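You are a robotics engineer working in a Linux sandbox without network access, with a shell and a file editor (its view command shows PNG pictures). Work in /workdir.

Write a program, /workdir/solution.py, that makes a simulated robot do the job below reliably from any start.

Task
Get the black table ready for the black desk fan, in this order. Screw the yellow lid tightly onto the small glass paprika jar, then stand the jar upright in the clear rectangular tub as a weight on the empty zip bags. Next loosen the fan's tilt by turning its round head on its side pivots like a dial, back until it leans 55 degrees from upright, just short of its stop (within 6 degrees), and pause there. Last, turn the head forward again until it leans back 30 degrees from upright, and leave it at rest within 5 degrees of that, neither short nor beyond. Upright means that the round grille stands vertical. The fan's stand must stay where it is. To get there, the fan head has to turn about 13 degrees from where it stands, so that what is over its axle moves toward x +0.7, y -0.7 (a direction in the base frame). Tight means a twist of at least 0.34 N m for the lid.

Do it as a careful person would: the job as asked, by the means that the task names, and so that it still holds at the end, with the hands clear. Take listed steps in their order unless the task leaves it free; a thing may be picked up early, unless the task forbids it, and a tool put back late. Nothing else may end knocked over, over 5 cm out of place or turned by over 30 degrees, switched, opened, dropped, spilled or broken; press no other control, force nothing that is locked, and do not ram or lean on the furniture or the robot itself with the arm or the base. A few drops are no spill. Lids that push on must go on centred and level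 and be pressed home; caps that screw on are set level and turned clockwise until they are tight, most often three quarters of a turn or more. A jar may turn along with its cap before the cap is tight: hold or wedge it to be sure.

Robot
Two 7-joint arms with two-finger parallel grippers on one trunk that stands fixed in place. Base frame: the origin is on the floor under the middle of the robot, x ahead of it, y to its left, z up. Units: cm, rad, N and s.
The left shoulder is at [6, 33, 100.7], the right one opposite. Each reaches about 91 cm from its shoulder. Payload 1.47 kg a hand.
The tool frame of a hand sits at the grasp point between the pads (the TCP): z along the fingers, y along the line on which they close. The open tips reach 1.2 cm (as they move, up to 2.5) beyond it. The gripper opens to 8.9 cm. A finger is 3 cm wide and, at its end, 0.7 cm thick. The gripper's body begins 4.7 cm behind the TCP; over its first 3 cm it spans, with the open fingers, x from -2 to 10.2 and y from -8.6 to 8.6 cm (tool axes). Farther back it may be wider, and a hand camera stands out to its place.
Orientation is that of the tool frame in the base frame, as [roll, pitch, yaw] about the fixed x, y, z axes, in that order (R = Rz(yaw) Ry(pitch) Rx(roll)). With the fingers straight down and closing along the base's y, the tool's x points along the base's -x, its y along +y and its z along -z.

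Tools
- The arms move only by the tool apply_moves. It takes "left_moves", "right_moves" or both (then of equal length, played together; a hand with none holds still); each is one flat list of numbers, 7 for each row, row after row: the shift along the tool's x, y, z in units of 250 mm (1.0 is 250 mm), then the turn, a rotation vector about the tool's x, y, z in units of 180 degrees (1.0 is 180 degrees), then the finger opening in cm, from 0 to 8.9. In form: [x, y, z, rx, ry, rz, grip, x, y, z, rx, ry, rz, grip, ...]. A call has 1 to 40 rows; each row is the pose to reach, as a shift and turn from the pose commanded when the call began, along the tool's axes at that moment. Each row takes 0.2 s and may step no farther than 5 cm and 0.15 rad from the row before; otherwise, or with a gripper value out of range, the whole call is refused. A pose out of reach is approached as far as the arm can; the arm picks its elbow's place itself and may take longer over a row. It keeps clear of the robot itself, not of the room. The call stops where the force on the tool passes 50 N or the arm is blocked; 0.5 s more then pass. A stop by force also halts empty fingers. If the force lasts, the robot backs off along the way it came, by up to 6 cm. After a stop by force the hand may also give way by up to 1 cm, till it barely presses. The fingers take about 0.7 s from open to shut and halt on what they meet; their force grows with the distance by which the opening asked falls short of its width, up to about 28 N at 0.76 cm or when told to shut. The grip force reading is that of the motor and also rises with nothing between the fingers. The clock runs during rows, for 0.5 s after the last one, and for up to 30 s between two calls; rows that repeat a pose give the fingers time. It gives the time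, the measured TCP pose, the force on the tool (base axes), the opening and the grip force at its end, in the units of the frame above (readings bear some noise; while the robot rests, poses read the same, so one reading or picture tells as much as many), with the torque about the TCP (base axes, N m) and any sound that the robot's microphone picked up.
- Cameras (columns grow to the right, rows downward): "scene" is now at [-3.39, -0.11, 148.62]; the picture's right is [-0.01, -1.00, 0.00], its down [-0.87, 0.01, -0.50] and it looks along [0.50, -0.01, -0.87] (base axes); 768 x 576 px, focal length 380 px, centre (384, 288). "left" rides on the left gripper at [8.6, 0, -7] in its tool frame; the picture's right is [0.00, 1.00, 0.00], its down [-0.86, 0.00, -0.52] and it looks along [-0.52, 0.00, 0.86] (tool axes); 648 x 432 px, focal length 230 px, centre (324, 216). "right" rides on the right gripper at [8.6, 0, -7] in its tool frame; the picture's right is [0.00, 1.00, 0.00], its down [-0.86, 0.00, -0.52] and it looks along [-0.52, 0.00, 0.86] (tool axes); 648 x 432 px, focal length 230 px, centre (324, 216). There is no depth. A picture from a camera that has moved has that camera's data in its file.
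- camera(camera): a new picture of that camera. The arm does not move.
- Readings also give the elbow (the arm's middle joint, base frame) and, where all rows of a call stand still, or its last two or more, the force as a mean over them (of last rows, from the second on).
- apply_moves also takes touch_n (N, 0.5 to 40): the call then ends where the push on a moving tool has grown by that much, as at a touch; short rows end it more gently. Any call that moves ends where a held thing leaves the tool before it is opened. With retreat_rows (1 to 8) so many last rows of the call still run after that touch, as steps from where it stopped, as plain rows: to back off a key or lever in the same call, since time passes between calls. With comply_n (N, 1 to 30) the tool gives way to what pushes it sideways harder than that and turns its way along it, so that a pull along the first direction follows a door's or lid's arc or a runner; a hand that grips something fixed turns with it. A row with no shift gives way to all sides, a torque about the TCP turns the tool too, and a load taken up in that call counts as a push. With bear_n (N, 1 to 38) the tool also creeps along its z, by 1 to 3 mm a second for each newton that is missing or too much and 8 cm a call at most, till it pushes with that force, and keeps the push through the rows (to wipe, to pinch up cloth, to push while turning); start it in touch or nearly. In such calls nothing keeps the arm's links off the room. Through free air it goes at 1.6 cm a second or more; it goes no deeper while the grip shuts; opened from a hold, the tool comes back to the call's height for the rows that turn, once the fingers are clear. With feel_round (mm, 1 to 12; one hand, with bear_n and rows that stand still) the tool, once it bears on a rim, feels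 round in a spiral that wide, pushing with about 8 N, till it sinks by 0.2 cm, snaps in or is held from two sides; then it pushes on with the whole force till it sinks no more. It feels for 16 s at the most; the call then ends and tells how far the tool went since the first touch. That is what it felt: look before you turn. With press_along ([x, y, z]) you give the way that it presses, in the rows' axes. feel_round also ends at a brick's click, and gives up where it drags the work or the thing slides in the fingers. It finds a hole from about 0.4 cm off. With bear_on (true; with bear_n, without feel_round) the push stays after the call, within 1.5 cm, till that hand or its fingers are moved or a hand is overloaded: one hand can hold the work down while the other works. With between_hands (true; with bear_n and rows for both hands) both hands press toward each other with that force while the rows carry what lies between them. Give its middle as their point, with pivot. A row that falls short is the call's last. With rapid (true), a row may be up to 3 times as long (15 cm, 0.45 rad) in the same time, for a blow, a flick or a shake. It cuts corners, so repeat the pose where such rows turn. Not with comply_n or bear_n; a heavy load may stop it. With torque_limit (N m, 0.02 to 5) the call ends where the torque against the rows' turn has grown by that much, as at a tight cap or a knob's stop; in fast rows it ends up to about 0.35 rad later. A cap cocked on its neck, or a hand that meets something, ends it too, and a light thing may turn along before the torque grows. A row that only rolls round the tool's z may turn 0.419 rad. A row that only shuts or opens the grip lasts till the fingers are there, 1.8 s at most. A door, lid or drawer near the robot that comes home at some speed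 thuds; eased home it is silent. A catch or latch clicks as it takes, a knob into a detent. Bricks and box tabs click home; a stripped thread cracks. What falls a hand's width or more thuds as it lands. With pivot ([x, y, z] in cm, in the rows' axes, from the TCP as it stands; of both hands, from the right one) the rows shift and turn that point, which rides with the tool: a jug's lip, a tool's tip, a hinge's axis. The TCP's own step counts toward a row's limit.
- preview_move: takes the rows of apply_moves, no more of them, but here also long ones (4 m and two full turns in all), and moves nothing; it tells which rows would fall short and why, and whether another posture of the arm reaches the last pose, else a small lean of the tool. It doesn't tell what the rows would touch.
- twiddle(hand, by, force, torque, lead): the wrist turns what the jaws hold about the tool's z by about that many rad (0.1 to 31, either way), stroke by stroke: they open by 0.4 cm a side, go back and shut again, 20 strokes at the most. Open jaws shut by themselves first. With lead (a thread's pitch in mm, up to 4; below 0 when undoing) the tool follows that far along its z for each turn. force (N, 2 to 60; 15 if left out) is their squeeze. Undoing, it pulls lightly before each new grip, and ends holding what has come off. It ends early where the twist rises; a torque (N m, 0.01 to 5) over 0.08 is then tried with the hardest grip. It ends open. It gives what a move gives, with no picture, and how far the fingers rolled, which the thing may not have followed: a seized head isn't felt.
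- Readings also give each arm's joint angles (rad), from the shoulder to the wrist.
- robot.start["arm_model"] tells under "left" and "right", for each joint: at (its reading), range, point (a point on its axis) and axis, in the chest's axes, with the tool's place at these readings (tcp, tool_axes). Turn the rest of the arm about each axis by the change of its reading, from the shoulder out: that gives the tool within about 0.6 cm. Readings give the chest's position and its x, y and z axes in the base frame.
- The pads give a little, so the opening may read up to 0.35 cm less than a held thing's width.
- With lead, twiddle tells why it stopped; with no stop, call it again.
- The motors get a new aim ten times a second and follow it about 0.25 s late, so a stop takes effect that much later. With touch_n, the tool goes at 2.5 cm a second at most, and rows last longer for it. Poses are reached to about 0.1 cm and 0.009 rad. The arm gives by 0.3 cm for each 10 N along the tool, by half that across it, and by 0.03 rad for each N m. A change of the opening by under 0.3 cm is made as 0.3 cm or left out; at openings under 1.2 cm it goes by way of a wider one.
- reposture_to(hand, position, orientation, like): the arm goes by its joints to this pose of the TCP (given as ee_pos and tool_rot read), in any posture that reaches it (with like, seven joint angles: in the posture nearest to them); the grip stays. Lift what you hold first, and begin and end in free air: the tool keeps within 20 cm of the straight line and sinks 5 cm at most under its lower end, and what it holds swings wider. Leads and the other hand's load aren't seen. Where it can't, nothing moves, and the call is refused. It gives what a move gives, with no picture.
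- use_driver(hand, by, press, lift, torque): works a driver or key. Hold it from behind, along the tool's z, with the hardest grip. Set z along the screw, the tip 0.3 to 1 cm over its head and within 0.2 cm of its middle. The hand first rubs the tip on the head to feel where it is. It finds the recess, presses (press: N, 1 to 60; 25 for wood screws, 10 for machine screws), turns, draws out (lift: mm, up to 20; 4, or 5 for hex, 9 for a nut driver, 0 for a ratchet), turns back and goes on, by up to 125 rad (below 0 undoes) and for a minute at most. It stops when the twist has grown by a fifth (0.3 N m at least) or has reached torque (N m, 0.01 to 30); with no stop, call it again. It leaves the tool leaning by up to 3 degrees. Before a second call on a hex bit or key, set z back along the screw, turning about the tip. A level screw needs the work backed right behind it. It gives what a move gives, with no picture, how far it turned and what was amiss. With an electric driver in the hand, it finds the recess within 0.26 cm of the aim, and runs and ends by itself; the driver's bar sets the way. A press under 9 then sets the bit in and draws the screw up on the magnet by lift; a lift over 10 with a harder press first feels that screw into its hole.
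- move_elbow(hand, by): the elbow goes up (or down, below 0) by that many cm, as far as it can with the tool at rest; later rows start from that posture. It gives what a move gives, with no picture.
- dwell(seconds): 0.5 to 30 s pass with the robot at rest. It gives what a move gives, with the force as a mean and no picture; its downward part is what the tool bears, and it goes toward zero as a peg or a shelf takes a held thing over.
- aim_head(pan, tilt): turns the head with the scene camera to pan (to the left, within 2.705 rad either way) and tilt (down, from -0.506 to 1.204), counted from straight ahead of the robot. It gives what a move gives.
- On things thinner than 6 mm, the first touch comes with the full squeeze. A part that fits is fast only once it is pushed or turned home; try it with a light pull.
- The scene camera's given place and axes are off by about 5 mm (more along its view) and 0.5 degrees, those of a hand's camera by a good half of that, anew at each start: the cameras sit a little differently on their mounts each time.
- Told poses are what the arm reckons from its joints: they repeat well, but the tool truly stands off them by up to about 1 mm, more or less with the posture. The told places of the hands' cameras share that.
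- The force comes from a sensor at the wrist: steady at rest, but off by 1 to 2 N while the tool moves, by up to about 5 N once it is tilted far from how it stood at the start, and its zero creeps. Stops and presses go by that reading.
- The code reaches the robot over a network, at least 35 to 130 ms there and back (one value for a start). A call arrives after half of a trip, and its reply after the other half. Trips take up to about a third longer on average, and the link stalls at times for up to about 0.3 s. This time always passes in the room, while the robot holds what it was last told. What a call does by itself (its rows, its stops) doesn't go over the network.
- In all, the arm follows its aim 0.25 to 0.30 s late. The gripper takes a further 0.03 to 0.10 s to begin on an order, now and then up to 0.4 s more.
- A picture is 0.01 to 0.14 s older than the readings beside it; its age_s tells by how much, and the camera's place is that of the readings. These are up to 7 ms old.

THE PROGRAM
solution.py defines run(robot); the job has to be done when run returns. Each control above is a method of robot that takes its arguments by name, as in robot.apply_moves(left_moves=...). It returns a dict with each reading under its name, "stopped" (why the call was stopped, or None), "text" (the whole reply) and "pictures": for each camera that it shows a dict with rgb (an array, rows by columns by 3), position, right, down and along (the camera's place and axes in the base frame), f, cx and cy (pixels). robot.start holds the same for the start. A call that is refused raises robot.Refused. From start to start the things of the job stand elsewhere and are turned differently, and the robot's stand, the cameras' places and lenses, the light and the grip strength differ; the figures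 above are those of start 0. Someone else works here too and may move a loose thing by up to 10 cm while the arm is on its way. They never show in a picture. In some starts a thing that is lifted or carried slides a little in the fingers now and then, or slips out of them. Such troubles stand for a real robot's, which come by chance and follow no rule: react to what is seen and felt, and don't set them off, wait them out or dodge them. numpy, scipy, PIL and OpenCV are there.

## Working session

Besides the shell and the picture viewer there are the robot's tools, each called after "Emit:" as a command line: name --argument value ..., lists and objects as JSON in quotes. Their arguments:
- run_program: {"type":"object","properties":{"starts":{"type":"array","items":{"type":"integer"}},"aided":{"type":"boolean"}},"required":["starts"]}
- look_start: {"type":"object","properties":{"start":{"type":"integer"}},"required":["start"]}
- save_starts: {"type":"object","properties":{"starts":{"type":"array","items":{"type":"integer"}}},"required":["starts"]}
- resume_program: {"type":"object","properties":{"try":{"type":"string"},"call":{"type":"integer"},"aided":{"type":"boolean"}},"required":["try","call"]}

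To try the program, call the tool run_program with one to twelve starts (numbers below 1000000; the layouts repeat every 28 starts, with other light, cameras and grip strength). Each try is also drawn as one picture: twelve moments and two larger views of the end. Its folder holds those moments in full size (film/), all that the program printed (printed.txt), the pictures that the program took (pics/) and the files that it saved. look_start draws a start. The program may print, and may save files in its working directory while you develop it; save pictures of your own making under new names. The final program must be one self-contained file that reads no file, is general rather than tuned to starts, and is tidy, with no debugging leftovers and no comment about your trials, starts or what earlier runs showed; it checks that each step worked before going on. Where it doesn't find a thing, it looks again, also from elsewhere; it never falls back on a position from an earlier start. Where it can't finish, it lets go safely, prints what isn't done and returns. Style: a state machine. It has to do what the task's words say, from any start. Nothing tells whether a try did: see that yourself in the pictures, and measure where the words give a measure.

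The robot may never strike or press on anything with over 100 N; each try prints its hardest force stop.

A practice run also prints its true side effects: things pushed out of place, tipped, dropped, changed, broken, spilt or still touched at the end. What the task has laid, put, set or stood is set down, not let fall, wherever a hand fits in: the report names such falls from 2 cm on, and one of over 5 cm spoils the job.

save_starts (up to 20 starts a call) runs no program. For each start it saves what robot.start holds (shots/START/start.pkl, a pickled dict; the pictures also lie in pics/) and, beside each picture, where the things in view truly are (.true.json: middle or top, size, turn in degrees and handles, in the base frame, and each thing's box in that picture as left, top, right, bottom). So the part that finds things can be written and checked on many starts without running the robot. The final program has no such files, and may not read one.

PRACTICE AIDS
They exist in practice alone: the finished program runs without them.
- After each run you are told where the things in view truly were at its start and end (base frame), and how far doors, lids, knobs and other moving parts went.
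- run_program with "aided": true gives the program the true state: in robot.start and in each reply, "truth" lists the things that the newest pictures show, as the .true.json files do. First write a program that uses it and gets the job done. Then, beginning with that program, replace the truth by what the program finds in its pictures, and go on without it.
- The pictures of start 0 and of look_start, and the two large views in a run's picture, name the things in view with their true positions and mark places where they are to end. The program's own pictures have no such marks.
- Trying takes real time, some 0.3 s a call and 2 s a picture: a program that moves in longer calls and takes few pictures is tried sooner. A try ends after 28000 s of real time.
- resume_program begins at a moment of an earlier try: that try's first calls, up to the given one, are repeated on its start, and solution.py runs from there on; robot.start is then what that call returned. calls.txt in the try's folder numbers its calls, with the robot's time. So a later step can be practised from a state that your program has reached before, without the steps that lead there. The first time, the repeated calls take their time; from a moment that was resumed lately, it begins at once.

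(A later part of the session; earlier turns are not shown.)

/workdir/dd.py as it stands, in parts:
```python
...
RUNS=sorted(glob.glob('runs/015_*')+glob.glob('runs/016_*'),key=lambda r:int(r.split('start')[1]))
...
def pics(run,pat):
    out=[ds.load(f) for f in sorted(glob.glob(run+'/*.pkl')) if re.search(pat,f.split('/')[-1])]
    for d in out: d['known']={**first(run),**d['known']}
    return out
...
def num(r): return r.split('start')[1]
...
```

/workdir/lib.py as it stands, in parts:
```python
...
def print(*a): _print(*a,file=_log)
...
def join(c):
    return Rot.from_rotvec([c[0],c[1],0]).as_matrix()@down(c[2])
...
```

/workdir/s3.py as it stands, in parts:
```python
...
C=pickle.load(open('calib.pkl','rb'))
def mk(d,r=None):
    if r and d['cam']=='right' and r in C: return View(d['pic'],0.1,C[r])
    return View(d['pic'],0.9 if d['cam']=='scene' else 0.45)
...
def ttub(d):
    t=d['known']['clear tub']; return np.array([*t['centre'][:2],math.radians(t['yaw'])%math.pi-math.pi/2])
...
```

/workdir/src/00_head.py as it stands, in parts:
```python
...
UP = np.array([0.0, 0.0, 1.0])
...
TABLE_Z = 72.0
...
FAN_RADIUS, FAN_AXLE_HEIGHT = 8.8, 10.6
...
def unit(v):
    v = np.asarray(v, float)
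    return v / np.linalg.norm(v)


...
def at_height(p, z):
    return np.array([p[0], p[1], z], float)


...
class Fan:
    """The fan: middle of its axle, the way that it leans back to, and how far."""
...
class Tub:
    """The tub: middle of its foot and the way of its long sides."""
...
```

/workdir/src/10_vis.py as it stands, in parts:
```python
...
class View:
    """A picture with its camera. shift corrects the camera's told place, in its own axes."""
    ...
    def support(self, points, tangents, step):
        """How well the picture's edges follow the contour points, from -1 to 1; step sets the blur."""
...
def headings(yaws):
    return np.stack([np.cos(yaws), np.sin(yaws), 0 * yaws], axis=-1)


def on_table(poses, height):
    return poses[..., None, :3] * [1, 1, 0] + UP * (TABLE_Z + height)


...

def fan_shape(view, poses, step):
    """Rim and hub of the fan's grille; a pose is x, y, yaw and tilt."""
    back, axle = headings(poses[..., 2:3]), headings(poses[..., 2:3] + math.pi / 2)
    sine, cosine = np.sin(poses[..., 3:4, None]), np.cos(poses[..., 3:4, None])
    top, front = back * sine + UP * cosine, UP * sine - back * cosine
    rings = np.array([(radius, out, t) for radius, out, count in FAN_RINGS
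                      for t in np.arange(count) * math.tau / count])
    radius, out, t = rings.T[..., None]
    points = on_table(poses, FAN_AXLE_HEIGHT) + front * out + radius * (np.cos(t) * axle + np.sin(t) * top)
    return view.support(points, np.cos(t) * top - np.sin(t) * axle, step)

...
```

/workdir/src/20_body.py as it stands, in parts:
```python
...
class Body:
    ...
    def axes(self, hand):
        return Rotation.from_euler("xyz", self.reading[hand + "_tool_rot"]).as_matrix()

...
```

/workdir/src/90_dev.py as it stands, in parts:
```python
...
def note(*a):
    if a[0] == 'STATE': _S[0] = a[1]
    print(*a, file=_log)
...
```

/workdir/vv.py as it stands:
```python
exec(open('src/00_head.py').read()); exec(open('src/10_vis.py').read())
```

View /workdir/v/a.png

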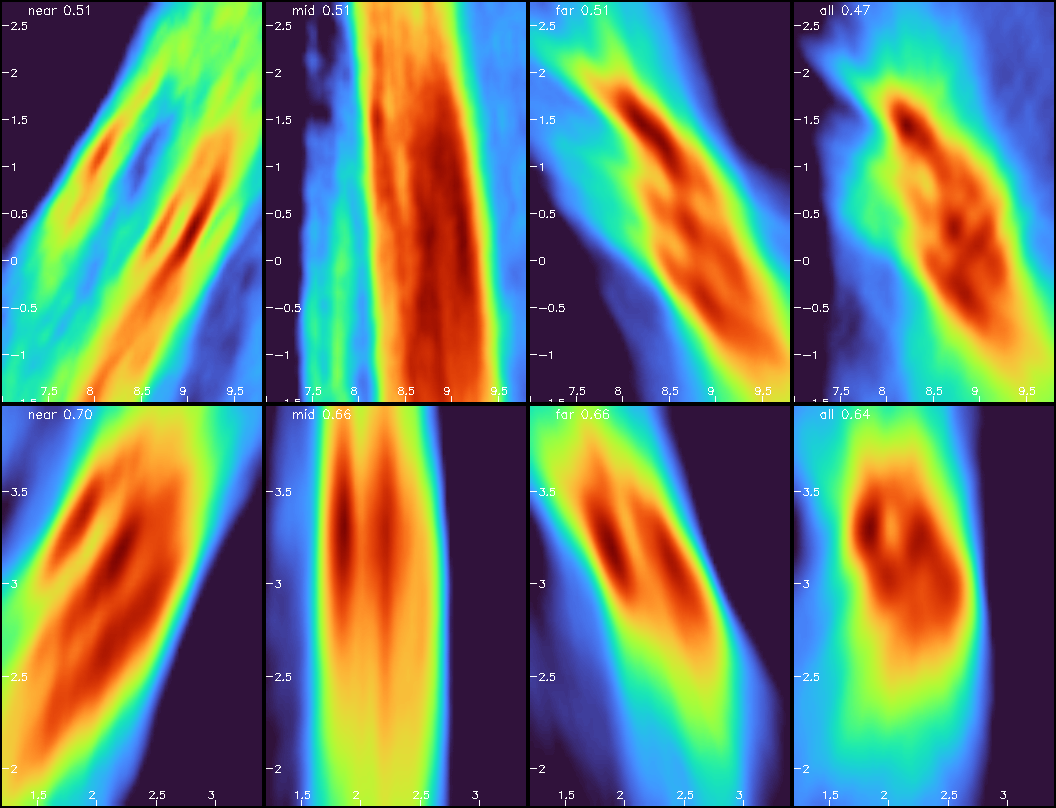

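```bash
cd /workdir; for m in "FAN_RINGS=[(8.7,.35,48),(9.1,.35,48),(8.75,-.35,24),(9.1,-.35,24),(8.17,1.42,64),(1.87,3.3,20),(2.27,3.25,20),(2.55,2.95,12)]" "FAN_RINGS=[(8.7,.35,48),(9.1,.35,48),(8.9,-.35,48),(8.17,1.42,96),(1.87,3.3,32),(2.27,3.25,32)]"; do python s3.py fan "$m"; echo; done
```

```text
0 42.0  [ 0.08 -0.37 -0.5  -0.58] 0.43 | [ 0.1  -0.34 -0.4  -0.7 ] 0.43 |
0 53.7  [ 0.21 -0.36 -0.93  0.91] 0.49 | [ 0.21 -0.39 -1.04  0.78] 0.49 |
0 28.6  [ 0.24 -0.37 -1.72 -0.81] 0.41 | [ 0.25 -0.36 -1.71 -0.56] 0.41 |
1 42.0  [ 0.04  0.01 -0.22 -0.33] 0.48 | [ 0.06  0.   -0.2  -0.53] 0.48 |
1 55.5  [ 0.06 -0.03 -0.77  0.18] 0.54 | [ 0.04 -0.02 -1.13 -0.21] 0.54 |
1 29.0  [ 0.01  0.01 -0.61  0.14] 0.43 | [ 0.03  0.02 -0.74  0.05] 0.43 |
7 42.0  [-0.07  0.03  0.64  0.33] 0.48 | [-0.06  0.03  0.62  0.35] 0.48 |
7 54.1  [-0.04  0.03  0.87  0.55] 0.57 | [-0.05  0.06  1.04  0.52] 0.57 |
7 30.4  [-0.02  0.04  1.02  0.72] 0.42 | [-0.02  0.03  1.02  0.47] 0.42 |
12 42.0  [0.1  0.03 0.34 0.43] 0.45 | [ 0.09 -0.01  0.33  0.52] 0.45 |
12 56.0  [ 0.07  0.04 -0.36  0.62] 0.56 | [ 0.06  0.04 -0.5   0.55] 0.56 |
12 28.6  [0.12 0.03 0.99 0.31] 0.40 | [0.12 0.04 1.05 0.12] 0.40 |

0 42.0  [ 0.06 -0.33 -1.36 -0.92] 0.44 | [ 0.06 -0.34  0.11 -1.21] 0.44 |
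0 53.7  [-0.03 -0.26 -1.79 -1.16] 0.49 | [ 0.27 -0.35 -1.55  0.78] 0.49 |
0 28.6  [ 0.28 -0.33 -1.21 -0.47] 0.41 | [ 0.29 -0.34 -1.36 -0.39] 0.41 |
1 42.0  [ 0.08  0.05 -0.91 -0.33] 0.50 | [ 0.06  0.04 -0.71 -0.53] 0.50 |
1 55.5  [ 0.02  0.01 -1.46 -0.68] 0.57 | [ 0.04 -0.02 -0.79 -0.73] 0.57 |
1 29.0  [ 0.05  0.01 -0.61 -0.21] 0.45 | [ 0.03  0.02 -0.74  0.05] 0.45 |
7 42.0  [-0.03  0.03  1.15  0.33] 0.49 | [-0.04  0.03  1.14  0.52] 0.49 |
7 54.1  [-0.04  0.03  0.87  0.55] 0.57 | [-0.01  0.02  1.04  0.52] 0.57 |
7 30.4  [-0.02  0.04  0.85  0.72] 0.43 | [-0.02  0.03  0.67  0.98] 0.43 |
12 42.0  [ 0.1  -0.01  0.34  0.43] 0.47 | [ 0.09 -0.01  0.33  0.52] 0.47 |
12 56.0  [ 0.07  0.04 -0.18  0.27] 0.56 | [ 0.06  0.02 -0.15  0.21] 0.56 |
12 28.6  [0.08 0.07 0.47 0.82] 0.41 | [0.08 0.04 0.19 0.98] 0.41 |
```

```bash
cd /workdir; python - <<'E'
s=open('src/10_vis.py').read()
a=s.index('def fan_shape'); 
s=s[:a]+'''# Radius, distance before the axle and number of points of the grille's rim, wire ring and hub.
FAN_RINGS = [(8.7, 0.35, 48), (9.1, 0.35, 48), (8.75, -0.35, 24), (9.1, -0.35, 24), (8.17, 1.42, 64),
             (1.87, 3.3, 20), (2.27, 3.25, 20), (2.55, 2.95, 12)]


def fan_shape(view, poses, step):
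    """The rings of the fan's grille; a pose is x, y, yaw and tilt."""
    back, axle = headings(poses[..., 2:3]), headings(poses[..., 2:3] + math.pi / 2)
    sine, cosine = np.sin(poses[..., 3:4, None]), np.cos(poses[..., 3:4, None])
    top, front = back * sine + UP * cosine, UP * sine - back * cosine
    rings = np.array([(radius, out, k * math.tau / count) for radius, out, count in FAN_RINGS for k in range(count)])
    radius, out, t = rings[::5 if poses.size > 1000 else 1].T[..., None]
    points = on_table(poses, FAN_AXLE_HEIGHT) + front * out + radius * (np.cos(t) * axle + np.sin(t) * top)
    return view.support(points, np.cos(t) * top - np.sin(t) * axle, step)


def search(views, shape, ranges, keep_off=()):
    """The best pose on the grid that the ranges span, x and y first, and how well it matches."""
    poses = np.stack(np.meshgrid(*ranges, indexing="ij"), axis=-1)
    step = ranges[0][1] - ranges[0][0]
    total = 0
    for view in views:
        scores = shape(view, poses, step)
        reach = 2 * round(view.slack / step) + 1
        total = total + 0.9 * maximum_filter(scores, (reach, reach) + (1,) * (scores.ndim - 2)) + 0.1 * scores
    for other in keep_off:
        total[np.linalg.norm(poses[..., :2] - other[:2], axis=-1) < 3.5] = -1
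    return poses.reshape(total.size, -1)[total.argmax()], total.max() / len(views)


def refine(views, shape, pose, steps):
    """Climb from the pose to the nearest best match, with ever shorter steps."""
    ways = np.array(list(product(*[(0, -s, s) if s else (0,) for s in steps])))
    for scale in (1, 0.5, 0.25, 0.1):
        for _ in range(12):
            scores = np.mean([shape(view, pose + ways * scale, 2 * steps[0] * scale) for view in views], axis=0)
            pose = pose + ways[scores.argmax()] * scale
            if scores.argmax() == 0:
                break
    return pose, scores.max()


def around(middle, reach, step):
    return middle + np.arange(-round(reach / step), round(reach / step) + 1) * step


def spot(views, shape, least, keep_off=(), z=TABLE_Z):
    """Roughly where a round thing stands, anywhere within reach on the table; None if not seen."""
    foot, score = search(views, shape, [np.arange(24, 76, 0.4), np.arange(-40, 32, 0.4), [z]], keep_off)
    note('   spot', np.round(foot, 1), round(score, 2), least)
    return foot if score > least else None


def pinpoint(views, shape, least, near, reach=12.0, rise=0.0):
    """Just where a round thing is, up to reach beside and rise over or under a place; None if not seen."""
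    foot, _ = search(views, shape, [around(near[0], reach, 0.25), around(near[1], reach, 0.25),
                                    around(near[2], rise, 0.25)])
    foot, score = refine(views, shape, foot, [0.15, 0.15, 0.15 if rise else 0])
    note('   pinpoint', np.round(foot, 2), round(score, 2), least)
    return foot if score > least else None


def find_tub(views):
    pose, score = search(views, tub_shape, [np.arange(24, 60, 0.8), np.arange(-4, 42, 0.8), np.arange(-1.5, 1.6, 0.1)])
    note('   tub', np.round(pose, 2), round(score, 2))
    return Tub(at_height(pose, TABLE_Z), pose[2]) if score > 0.3 else None


def find_fan(views, near=None):
    if near is None:
        pose, score = search(views, fan_shape, [np.arange(46, 80, 0.8), np.arange(-38, 0, 0.8),
                                                np.arange(-1.8, 0.3, 0.2), [0.55, 0.75, 0.95]])
    else:
        pose, _ = search(views, fan_shape, [around(near.pivot[0], 4, 0.5), around(near.pivot[1], 4, 0.5),
                                            around(near.yaw, 0.24, 0.12), np.arange(0.2, 1.15, 0.1)])
        pose, score = refine(views, fan_shape, pose, [0.4, 0.4, 0.06, 0.06])
    note('   fan', np.round(pose * [1, 1, 1, 57.3], 2), round(score, 2))
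    return Fan(at_height(pose, TABLE_Z + FAN_AXLE_HEIGHT), pose[2], pose[3]) if score > 0.24 else None


def camera_shift(views, feet, height):
    """From where one thing seems to be with the camera on several sides of it: its true place,
    the camera's shift from its told place, and the largest misfit."""
    rows = []
    for view, foot in zip(views, feet):
        ray = foot + UP * height - view.eye
        slide = view.axes[:, :2] - np.outer(ray / ray[2], view.axes[2, :2])
        rows.append(np.hstack([np.eye(2), -slide[:2]]))
    system, seen = np.vstack(rows), np.concatenate([foot[:2] for foot in feet])
    answer = np.linalg.lstsq(system, seen, rcond=None)[0]
    return at_height(answer, feet[0][2]), np.array([*answer[2:], 0.0]), np.abs(system @ answer - seen).max()
'''
open('src/10_vis.py','w').write(s)
E
echo "note=lambda *a: LAST.__setitem__(0,a)
LAST=[0]" >> vv.py
cat > s6.py <<'E'
import sys; w=sys.argv[1]; sys.argv=['','x']; exec(open('s3.py').read())
def lidfoot(d): return np.array(d['known']['lid']['centre'])-UP*0.9
for r in RUNS:
    o='%2s'%num(r)
    if w=='hand':
        P=pics(r,'pick_lid'); V=[View(d['pic'],0.1) for d in P[:3]]; f=foot(P[0],'lid')
        F=[pinpoint([v],lid_shape,0,f+[3,2,0]) for v in V]; p,sh,m=camera_shift(V,F,1.8); o+=' cal %s %s %.2f |'%(np.round(p-f,2)[:2],np.round(sh-C[r],2)[:2],m)
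        p=pinpoint([mk(P[3],r)],lid_shape,0,f); o+=' close %.2f(%.2f) |'%(np.linalg.norm(p-f),LAST[0][2])
        for d in [P[5]]+pics(r,'hold_jar_right|seat_lid_right')[-3:]:
            tcp=np.array(d['read']['right_ee_pos']); v=mk(d,r); p=pinpoint([v],lid_shape,0,tcp-UP*2.65,1.5,1.5); x=unit(at_height(v.eye-tcp,0)); e=p-lidfoot(d)
            o+=' %.2f,%.2f(%.2f)'%(e@x,e[2],LAST[0][2])
    if w=='cap':
        if not r.startswith('runs/015'): continue
        for d in pics(r,'pick_jar_right')[:2]:
            f=foot(d,'paprika jar'); p=pinpoint([mk(d,r)],capped_jar_shape,0,f+[2,3,0]); o+=' cap %.2f(%.2f)'%(np.linalg.norm(p-f),LAST[0][2])
        for d in pics(r,'place_jar_right')[1:2]:
            f=lidfoot(d); p=pinpoint([mk(d,r)],lid_shape,0,f); o+=' | intub lid %.2f(%.2f) z%.1f'%(np.linalg.norm(p-f),LAST[0][2],f[2])
            p=pinpoint([mk(d,r)],capped_jar_shape,0,f-UP*8.6); o+=' cap %.2f(%.2f)'%(np.linalg.norm(p-f+UP*8.6),LAST[0][2])
        o+=' | tub'
        for d in pics(r,'pick_jar_scene|place_jar_right|place_jar_scene|survey_scene'):
            find_tub([mk(d,r)]); o+=' %s %.1f(%.2f)'%(d['cam'][0],np.linalg.norm((LAST[0][1]-ttub(d))*[1,1,10]),LAST[0][2])
    print(o)
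E
python s6.py cap > /tmp/a & python s6.py hand; wait; cat /tmp/a
```

```text
 1 cal [0.04 0.1 ] [-0.03 -0.05] 0.05 | close 0.11(0.46) | -0.66,-0.75(0.58) -0.47,-0.75(0.70) -0.24,-0.54(0.70) -0.25,-0.60(0.74)
 2 cal [-0.    0.08] [ 0.01 -0.03] 0.01 | close 0.06(0.62) | -0.74,-0.40(0.64) -0.15,-0.02(0.65) -0.06,0.05(0.62) -0.01,0.05(0.63)
 3 cal [-0.02  0.05] [ 0.01 -0.04] 0.03 | close 0.15(0.85) | 0.07,0.43(0.66) -0.06,0.33(0.66) 0.11,0.47(0.65) 0.11,0.45(0.65)
 4 cal [-0.03  0.04] [-0.01 -0.05] 0.04 | close 0.04(0.54) | -1.00,-1.35(0.57) -0.16,-0.27(0.67) -0.28,-0.44(0.65) -0.22,-0.33(0.70)
 5 cal [-0.03  0.03] [-0.   -0.03] 0.02 | close 0.13(0.88) | -0.21,-0.00(0.67) -0.37,0.03(0.59) -0.19,0.12(0.66) -0.26,-0.01(0.65)
 6 cal [0.   0.04] [0.01 0.  ] 0.04 | close 0.19(0.78) | -0.63,0.03(0.54) -0.05,0.37(0.63)
 7 cal [-0.04  0.09] [ 0.   -0.02] 0.02 | close 0.04(0.89) | 0.07,0.11(0.68) -0.13,0.07(0.61) 0.06,0.17(0.63) -0.00,0.15(0.65)
 8 cal [ 0.04 -0.03] [-0.   -0.04] 0.00 | close 0.10(0.74) | -0.84,-0.67(0.49) -0.07,-0.18(0.64)
 9 cal [0.02 0.02] [ 0.   -0.07] 0.04 | close 0.04(0.77) | -0.36,-0.72(0.65) -0.26,-0.59(0.50)
10 cal [0.04 0.07] [-0.   -0.02] 0.02 | close 0.08(0.85) | -0.12,-0.15(0.68) -0.44,-0.27(0.52) -0.20,-0.24(0.63) -0.28,-0.25(0.61)
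11 cal [0.   0.01] [ 0.01 -0.02] 0.01 | close 0.14(0.80) | -0.81,-0.39(0.51) -0.33,-0.12(0.66)
12 cal [0.07 0.  ] [ 0. -0.] 0.01 | close 0.14(0.74) | -0.66,-0.19(0.54) -0.33,0.09(0.64) -0.13,0.19(0.64) -0.10,0.14(0.65)
13 cal [-0.    0.05] [ 0.01 -0.01] 0.03 | close 0.11(0.89) | 0.00,-0.03(0.61) -0.03,0.06(0.53)
15 cal [ 0. -0.] [-0.01 -0.03] 0.03 | close 0.11(0.81) | -0.64,-0.24(0.44) 0.02,0.25(0.64) -0.02,0.17(0.63)
16 cal [0.05 0.04] [ 0.   -0.04] 0.03 | close 0.08(0.89) | -0.19,-0.15(0.63) -0.08,-0.09(0.63)
17 cal [0.03 0.06] [-0.02 -0.02] 0.01 | close 0.10(0.77) | -0.23,0.20(0.54) 0.24,0.42(0.65) 0.13,0.30(0.69) 0.06,0.34(0.65)
19 cal [0.01 0.02] [-0.   -0.01] 0.05 | close 0.17(0.86) | -0.10,0.29(0.68) -0.19,0.24(0.57)
20 cal [0.01 0.06] [-0.01 -0.04] 0.02 | close 0.10(0.84) | -0.22,-0.41(0.62) -0.37,-0.54(0.67) -0.30,-0.45(0.68) -0.30,-0.46(0.69)
32 cal [-0.03  0.02] [-0.   -0.03] 0.03 | close 0.05(0.61) | -0.44,-0.43(0.56) -0.18,-0.22(0.67)
45 cal [ 0.03 -0.03] [ 0.01 -0.01] 0.03 | close 0.05(0.75) | -0.40,-0.18(0.49) 20.59,28.02(0.16) 16.76,26.91(0.06) 12.34,22.24(0.14)
 1 cap 0.10(0.51) cap 0.07(0.46) | intub lid 0.03(0.55) z81.2 cap 0.08(0.59) | tub s 1.0(0.70) s 1.0(0.70) r 0.8(0.21) s 1.0(0.52) r 0.4(0.51) s 1.0(0.70)
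 2 cap 0.10(0.58) cap 0.08(0.64) | intub lid 0.58(0.45) z80.6 cap 0.43(0.36) | tub s 0.5(0.55) s 0.5(0.55) s 1.0(0.45) r 0.9(0.30) s 0.5(0.55) r 1.0(0.46) r 1.0(0.42) s 0.5(0.55) s 0.5(0.55) s 0.5(0.55) s 0.5(0.55) s 0.5(0.55)
 3 cap 0.07(0.59) cap 0.04(0.60) | intub lid 0.83(0.51) z73.3 cap 0.87(0.20) | tub s 1.5(0.61) s 1.5(0.61) s 1.7(0.38) r 1.1(0.31) s 1.5(0.60) r 1.1(0.49) r 1.4(0.48) s 1.5(0.60) s 1.5(0.60)
 4 cap 0.12(0.55) cap 0.03(0.55) | intub lid 0.13(0.53) z80.6 cap 0.22(0.43) | tub s 0.5(0.71) s 0.5(0.70) s 0.3(0.53) r 0.8(0.24) s 0.7(0.56) r 0.8(0.38) r 1.0(0.38) s 0.7(0.56) s 0.7(0.56)
 5 cap 0.05(0.56) cap 0.12(0.58) | intub lid 0.30(0.55) z79.5 cap 12.44(0.13) | tub s 1.0(0.75) s 1.0(0.75) s 1.0(0.54) r 0.7(0.29) s 0.6(0.66) r 1.0(0.57) r 1.2(0.50) s 0.6(0.66) s 1.6(0.53) r 0.5(0.30)
 7 cap 0.15(0.49) cap 0.14(0.55) | intub lid 0.02(0.45) z81.2 cap 0.14(0.55) | tub s 0.8(0.72) s 0.8(0.72) r 0.4(0.25) s 0.8(0.55) r 0.4(0.53) s 0.8(0.72)
10 cap 0.06(0.62) cap 0.04(0.56) | intub lid 0.47(0.55) z73.3 cap 0.59(0.24) | tub s 0.4(0.63) s 0.7(0.64) s 0.7(0.45) r 0.6(0.30) s 0.7(0.63) r 0.4(0.49) r 0.6(0.53) s 0.7(0.64) s 2.0(0.50) r 0.4(0.38)
12 cap 0.05(0.57) cap 0.11(0.60) | intub lid 0.22(0.78) z81.2 cap 0.11(0.65) | tub s 0.8(0.78) s 0.8(0.78) r 2.0(0.25) s 0.9(0.56) r 1.2(0.26) s 0.8(0.78)
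17 cap 0.16(0.61) cap 0.10(0.65) | intub lid 0.90(0.63) z80.6 cap 0.78(0.41) | tub s 0.5(0.75) s 0.5(0.75) s 1.1(0.48) r 1.1(0.22) s 0.6(0.58) r 1.3(0.45) r 1.0(0.40) s 0.6(0.58) s 0.6(0.58) s 0.6(0.58) s 0.6(0.58) s 0.6(0.58)
20 cap 0.03(0.51) cap 0.08(0.50) | intub lid 1.05(0.25) z73.7 cap 8.69(0.09) | tub s 0.5(0.65) s 0.5(0.64) s 0.5(0.42) r 0.8(0.32) s 0.7(0.60) r 1.4(0.43) r 0.8(0.43) s 0.7(0.60) s 0.7(0.54)
```

```bash
cd /workdir; grep -c . runs/017_start15/log.txt; head -c 900 runs/017_start15/log.txt; tail -n 12 runs/017_start15/printed.txt | cut -c1-200; grep -A22 'set_grip.* w 3\.' runs/016_start15/log.txt | grep -v pic | cut -c1-130 | head -24; cat > s7.py <<'E'
import sys; sys.argv=['','x']; exec(open('s3.py').read())
def lidfoot(d): return np.array(d['known']['lid']['centre'])-UP*0.9
for r in RUNS[:-1]:
    o='%2s'%num(r)
    for d in pics(r,'hold_jar_right|seat_lid_right')[-3:]:
        tcp=np.array(d['read']['right_ee_pos']); v=mk(d,r)
        p,s=search([v],lid_shape,[around(tcp[0],0.15,0.15),around(tcp[1],0.15,0.15),around(tcp[2]-2.65,1.6,0.05)])
        o+=' %.2f(%.2f)'%((p-lidfoot(d))[2],s)
    print(o,end=' ;')
E
python s7.py
```

```text
5
[-0.286, -1.712, 1.993, 2.698, -0.532, -0.257, 2.522] [-20.2, 20.31, 94.4] [33.2, -0.67, 77.28]
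left hand would fall short: row 1 (row 1: the arm would meet the robot's body; short by 4.0 cm and 0.0 rad; another posture of the arm reaches the last pose)
move left [38.8  -2.19 75.76] err 3.99 stop None F [-0.6, -0.7, -0.3] M [0.0, -0.06, 0.13] w 7.0 q [-0.354, -1.777, 1.988, 2.658, -0.506, -0.311, 2.515] el [-18.81, 18.71, 92.6]
move right [ 41.23 -26.24 102.96] err 0.10 stop None F [0.1, -0.1, -0.1] M [0.01, 0.01, -0.01] w 3.85 q [-1.431, -1.196, 0.937, 2.162, 0.888, 1.827, -0.403] el [6.6, -6.51, 114.31]
left hand would fall short: row 1 (row 1: the arm would meet the robot's body; short by 3.0 cm and 0.0 rad; another posture of the arm reaches the last pose)
28 hold_still/set_grip r  [40.0, -12.94, 74.64] yaw -1.10 F [-0.4, -0.2, 0.1] Mz 0.0 w 3.85 
      T lid [40.0, -13.1, 90.3] 0 -90.0
STATE hold_jar
side -0.26296737389682834 0.55 8.478105079246603
31 move/hold_jar r  [41.23, -18.26, 94.94] yaw -0.26 F [-0.2, 0.2, -0.1] Mz 0.01 w 3.85 
      T lid [41.3, -18.2, 93.2] 0 -42.0
32 reposture/hold_jar l  [29.39, 0.33, 93.2] yaw -0.26 F [-0.4, -0.9, -0.4] Mz 0.16 w 8.89 
      T lid [41.3, -18.3, 93.2] 0 -42.0
34 move/hold_jar l  [33.22, -0.7, 77.28] yaw -0.27 F [-0.1, -0.9, 0.1] Mz 0.13 w 7.0 
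37 move/hold_jar l  [35.1, -1.22, 76.74] yaw -0.27 F [-0.5, -0.8, -0.3] Mz 0.14 w 7.0 
38 move/hold_jar l  [35.1, -1.2, 76.75] yaw -0.27 F [-0.4, -0.7, -0.5] Mz 0.13 w 7.0 
      T lid [41.3, -18.2, 93.2] 0 -42.0
39 move/hold_jar l  [35.09, -1.21, 76.75] yaw -0.27 F [-0.3, -0.7, -0.5] Mz 0.13 w 7.0 
SETBACK the left hand does not reach [38.8 -2.2 75.7]
40 _run_code/_run_module_as_main r {'seconds': 2} [41.23, -18.26, 94.96] yaw -0.27 F [0.1, 0.3, 0.1] Mz 0.0 w 3.85 
 1 -0.45(0.64) -0.42(0.65) -0.48(0.67) ; 2 0.16(0.62) -0.03(0.61) -0.04(0.62) ; 3 0.17(0.64) 0.50(0.64) 0.34(0.63) ; 4 -0.31(0.66) -0.35(0.63) -0.36(0.68) ; 5 0.13(0.58) 0.07(0.62) 0.02(0.64) ; 6 0.41(0.62) ; 7 0.11(0.60) 0.08(0.62) 0.25(0.63) ; 8 -0.19(0.63) ; 9 -0.67(0.49) ;10 0.10(0.52) -0.17(0.62) -0.15(0.60) ;11 -0.05(0.65) ;12 0.18(0.63) 0.26(0.63) 0.26(0.63) ;13 -0.04(0.51) ;15 0.11(0.62) 0.11(0.62) ;16 -0.03(0.60) ;17 0.45(0.62) 0.37(0.67) 0.22(0.63) ;19 0.38(0.55) ;20 -0.33(0.62) -0.35(0.66) -0.40(0.68) ;32 -0.19(0.66) ;
```

```bash
cd /workdir; cat > s7.py <<'E'
import sys; sys.argv=['','x']; exec(open('s3.py').read())
def lidfoot(d): return np.array(d['known']['lid']['centre'])-UP*0.9
def h(d,r):
    tcp=np.array(d['read']['right_ee_pos']); v=mk(d,r); ax=Rotation.from_euler('xyz',d['read']['right_tool_rot']).as_matrix()
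    sides,z=np.meshgrid(around(0,0.4,0.05),around(-2.65,1.6,0.05)); P=tcp+sides[...,None]*ax[:,1]+z[...,None]*UP
    S=lid_shape(v,P,0.15); return P.reshape(-1,3)[S.argmax()][2]-lidfoot(d)[2],S.max()
for r in RUNS[:-1]:
    P=pics(r,'pick_lid'); e=[h(d,r) for d in P[4:6]+pics(r,'hold_jar_right|seat_lid_right')[-2:]]
    print('%2s'%num(r),' '.join('%5.2f(%.2f)'%x for x in e))
E
python s7.py
```

```text
 1 -0.25(0.51) -0.23(0.49) -0.27(0.61) -0.28(0.63)
 2  0.16(0.61)  0.17(0.51)  0.12(0.61)  0.06(0.63)
 3  0.35(0.82)  0.36(0.66)  0.35(0.64)  0.34(0.64)
 4 -0.25(0.54) -0.19(0.52) -0.25(0.61) -0.21(0.67)
 5  0.22(0.80)  0.20(0.63)  0.22(0.64)  0.17(0.60)
 6  0.40(0.60)  0.40(0.54)  0.41(0.62)
 7  0.12(0.80)  0.06(0.68)  0.08(0.62)  0.10(0.64)
 8 -0.12(0.63) -0.11(0.50) -0.09(0.62)
 9 -0.40(0.75) -0.44(0.58) -0.47(0.48)
10 -0.04(0.79) -0.03(0.66) -0.07(0.56) -0.05(0.56)
11  0.11(0.59)  0.13(0.45)  0.10(0.62)
12  0.24(0.69)  0.25(0.53)  0.26(0.63)  0.26(0.64)
13 -0.04(0.73) -0.08(0.60)  0.01(0.52)
15  0.15(0.61)  0.14(0.44)  0.16(0.63)  0.16(0.63)
16 -0.01(0.80)  0.00(0.62)  0.02(0.62)
17  0.27(0.59)  0.29(0.53)  0.22(0.67)  0.22(0.63)
19  0.40(0.82)  0.36(0.67)  0.38(0.55)
20 -0.22(0.73) -0.22(0.60) -0.20(0.60) -0.25(0.64)
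32 -0.11(0.50)  0.00(0.49) -0.04(0.64)
```

```bash
cd /workdir; grep -h 'screw_lid.*STOP' runs/015_start{1,2,3}/log.txt | cut -c1-260; grep -h '^push' runs/015_start7/log.txt | cut -c1-60 | tr '\n' ';'; echo; grep -h 'STOP' runs/015_start7/log.txt | sed 's/.*STOP//' | cut -c1-140; grep -h 'screw_lid' runs/015_start7/log.txt | grep -v pic | tail -22 | cut -c1-120
```

```text
72 screw_lid r {'bear_n': 8, 'torque_limit': 0.25} [43.1, -11.52, 83.23] yaw -0.67 F [-0.1, 0.3, -0.1] Mz -0.26 w 3.85 STOP stopped in row 11 (right hand): the torque grew by the amount asked; the commanded pose is now the measured one
65 screw_lid r {'bear_n': 8, 'torque_limit': 0.25} [46.2, -10.53, 83.12] yaw -0.47 F [0.2, 1.2, 0.1] Mz -0.33 w 3.88 STOP stopped in row 10 (right hand): the torque grew by the amount asked; the commanded pose is now the measured one
66 screw_lid r {'bear_n': 8, 'torque_limit': 0.25} [47.04, -16.39, 83.2] yaw -0.55 F [0.4, 0.2, 0.1] Mz -0.35 w 3.88 STOP stopped in row 10 (right hand): the torque grew by the amount asked; the commanded pose is now the measured one
push 40.9 [ 0.1 -0.1 -0.2] 42.0;push 41.7 [ 1.7 -0.6 -3.4] 42.0;push 42.7 [ 2.4 -1.7 -6.5] 42.1;push 43.9 [ 3.6 -2.2 -9.3] 42.8;push 45.9 [ 2.8 -1.9 -9.6] 44.9;push 48.0 [ 2.1 -1.6 -9.9] 46.8;push 49.8 [  2.2  -0.8 -10.9] 48.8;push 51.9 [  1.6  -0.8 -10.6] 50.7;push 54.0 [ 1.2 -1.3 -9.9] 52.8;push 55.1 [  1.2  -0.9 -10.5] 54.1;push 56.1 [ 0.4 -0.5 -0.5] 54.1;push 55.6 [ 1.7 -2.9 -3.6] 54.1;push 55.1 [ 3.2 -3.6 -6.4] 54.0;push 54.7 [  4.4  -6.2 -10.4] 53.9;push 51.8 [  5.1  -5.5 -10.7] 51.5;push 49.2 [  5.2  -5.3 -11. ] 48.9;push 46.9 [  5.4  -5.7 -10.4] 46.4;push 44.0 [  5.2  -5.8 -10.3] 44.0;push 41.0 [ 5.5 -6.1 -9.6] 41.0;push 38.5 [ 5.5 -5.8 -9.3] 39.0;push 36.0 [ 5.4 -6.1 -9. ] 36.2;push 33.1 [ 5.3 -5.8 -9.2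] 33.5;push 30.8 [ 5.8 -6.3 -9.5] 31.2;push 30.5 [ 5.9 -6.3 -9.4] 30.9;push 30.0 [ 6.2 -6.  -9.5] 30.4;
 stopped in row 3 (right hand): it sank and bears again, or is held from two sides; the commanded pose is now the measured one
 stopped in row 10 (right hand): the torque grew by the amount asked; the commanded pose is now the measured one
 stopped in row 9 (right hand): the force on the tool changed by as much as was asked; the commanded pose now lies on the row's line, as far
 stopped in row 15 (right hand): the force on the tool changed by as much as was asked; the commanded pose now lies on the row's line, as fa
 stopped in row 14 (left hand): the force on the tool changed by as much as was asked; the commanded pose now lies on the row's line, as far
47 screw_lid r {'bear_n': 8, 'torque_limit': 0.25} [42.0, -26.97, 83.42] yaw -1.08 F [-2.6, -1.1, 7.0] Mz 0.03 w 3.89 
50 move/screw_lid r  [41.86, -26.99, 82.87] yaw 0.13 F [0.1, 0.3, -0.1] Mz 0.0 w 5.2 
51 move/screw_lid r  [41.98, -27.07, 83.21] yaw 0.12 F [0.1, 0.3, -0.1] Mz 0.0 w 5.2 
53 screw_lid r {'bear_n': 8, 'torque_limit': 0.25} [41.99, -27.1, 83.15] yaw -1.08 F [-3.6, 0.5, 9.1] Mz 0.03 w 3.89 
56 move/screw_lid r  [41.9, -26.95, 82.88] yaw 0.11 F [0.3, 0.3, -0.1] Mz 0.0 w 5.2 
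57 move/screw_lid r  [41.9, -26.95, 83.15] yaw 0.12 F [0.3, 0.4, -0.3] Mz -0.01 w 5.2 
59 screw_lid r {'bear_n': 8, 'torque_limit': 0.25} [41.92, -27.0, 83.1] yaw -1.07 F [-0.6, -1.4, 6.1] Mz 0.04 w 3.92 
62 move/screw_lid r  [41.95, -26.96, 82.85] yaw 0.11 F [0.2, 0.3, -0.2] Mz 0.0 w 5.2 
63 move/screw_lid r  [41.79, -27.09, 83.2] yaw 0.12 F [0.3, 0.3, -0.1] Mz 0.0 w 5.2 
65 screw_lid r {'bear_n': 8, 'torque_limit': 0.25} [41.89, -26.94, 83.16] yaw -0.72 F [0.2, 0.2, 0.2] Mz -0.36 w 3.89 ST
68 move/screw_lid r  [41.9, -26.99, 82.97] yaw 0.02 F [0.3, 0.4, 0.1] Mz -0.01 w 5.2 
70 screw_lid r  [41.91, -27.01, 82.98] yaw 0.01 F [0.3, -0.5, 0.1] Mz 0.36 w 3.83 
71 screw_lid r  [41.9, -27.0, 82.98] yaw -0.02 F [0.1, -0.1, 0.0] Mz 0.38 w 3.83 
72 screw_lid r  [41.9, -27.0, 82.98] yaw -0.04 F [0.1, -0.3, 0.2] Mz 0.41 w 3.83 
73 screw_lid r  [41.91, -27.01, 82.98] yaw -0.07 F [-0.5, -0.3, 0.3] Mz 0.42 w 3.83 
74 screw_lid r  [41.9, -27.01, 82.98] yaw -0.09 F [-0.3, 0.0, -0.2] Mz 0.45 w 3.83 
75 screw_lid r  [41.89, -27.0, 82.98] yaw -0.11 F [-0.1, -0.3, 0.1] Mz 0.49 w 3.83 
76 screw_lid r  [41.88, -26.99, 82.97] yaw -0.14 F [-0.1, -0.5, 0.2] Mz 0.53 w 3.83 
78 rise/screw_lid r  [41.85, -27.04, 93.01] yaw -0.15 F [0.3, 0.2, -0.1] Mz -0.01 w 5.76 
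80 move/screw_lid l  [35.39, -23.56, 77.62] yaw -0.49 F [0.5, 0.1, 0.1] Mz -0.05 w 6.97 
81 move/screw_lid l  [32.87, -22.2, 93.41] yaw -0.49 F [0.9, -0.1, 0.0] Mz -0.05 w 6.97 
82 move/screw_lid r  [40.18, -42.95, 103.02] yaw -0.15 F [0.4, 0.3, 0.2] Mz 0.0 w 5.76 
```

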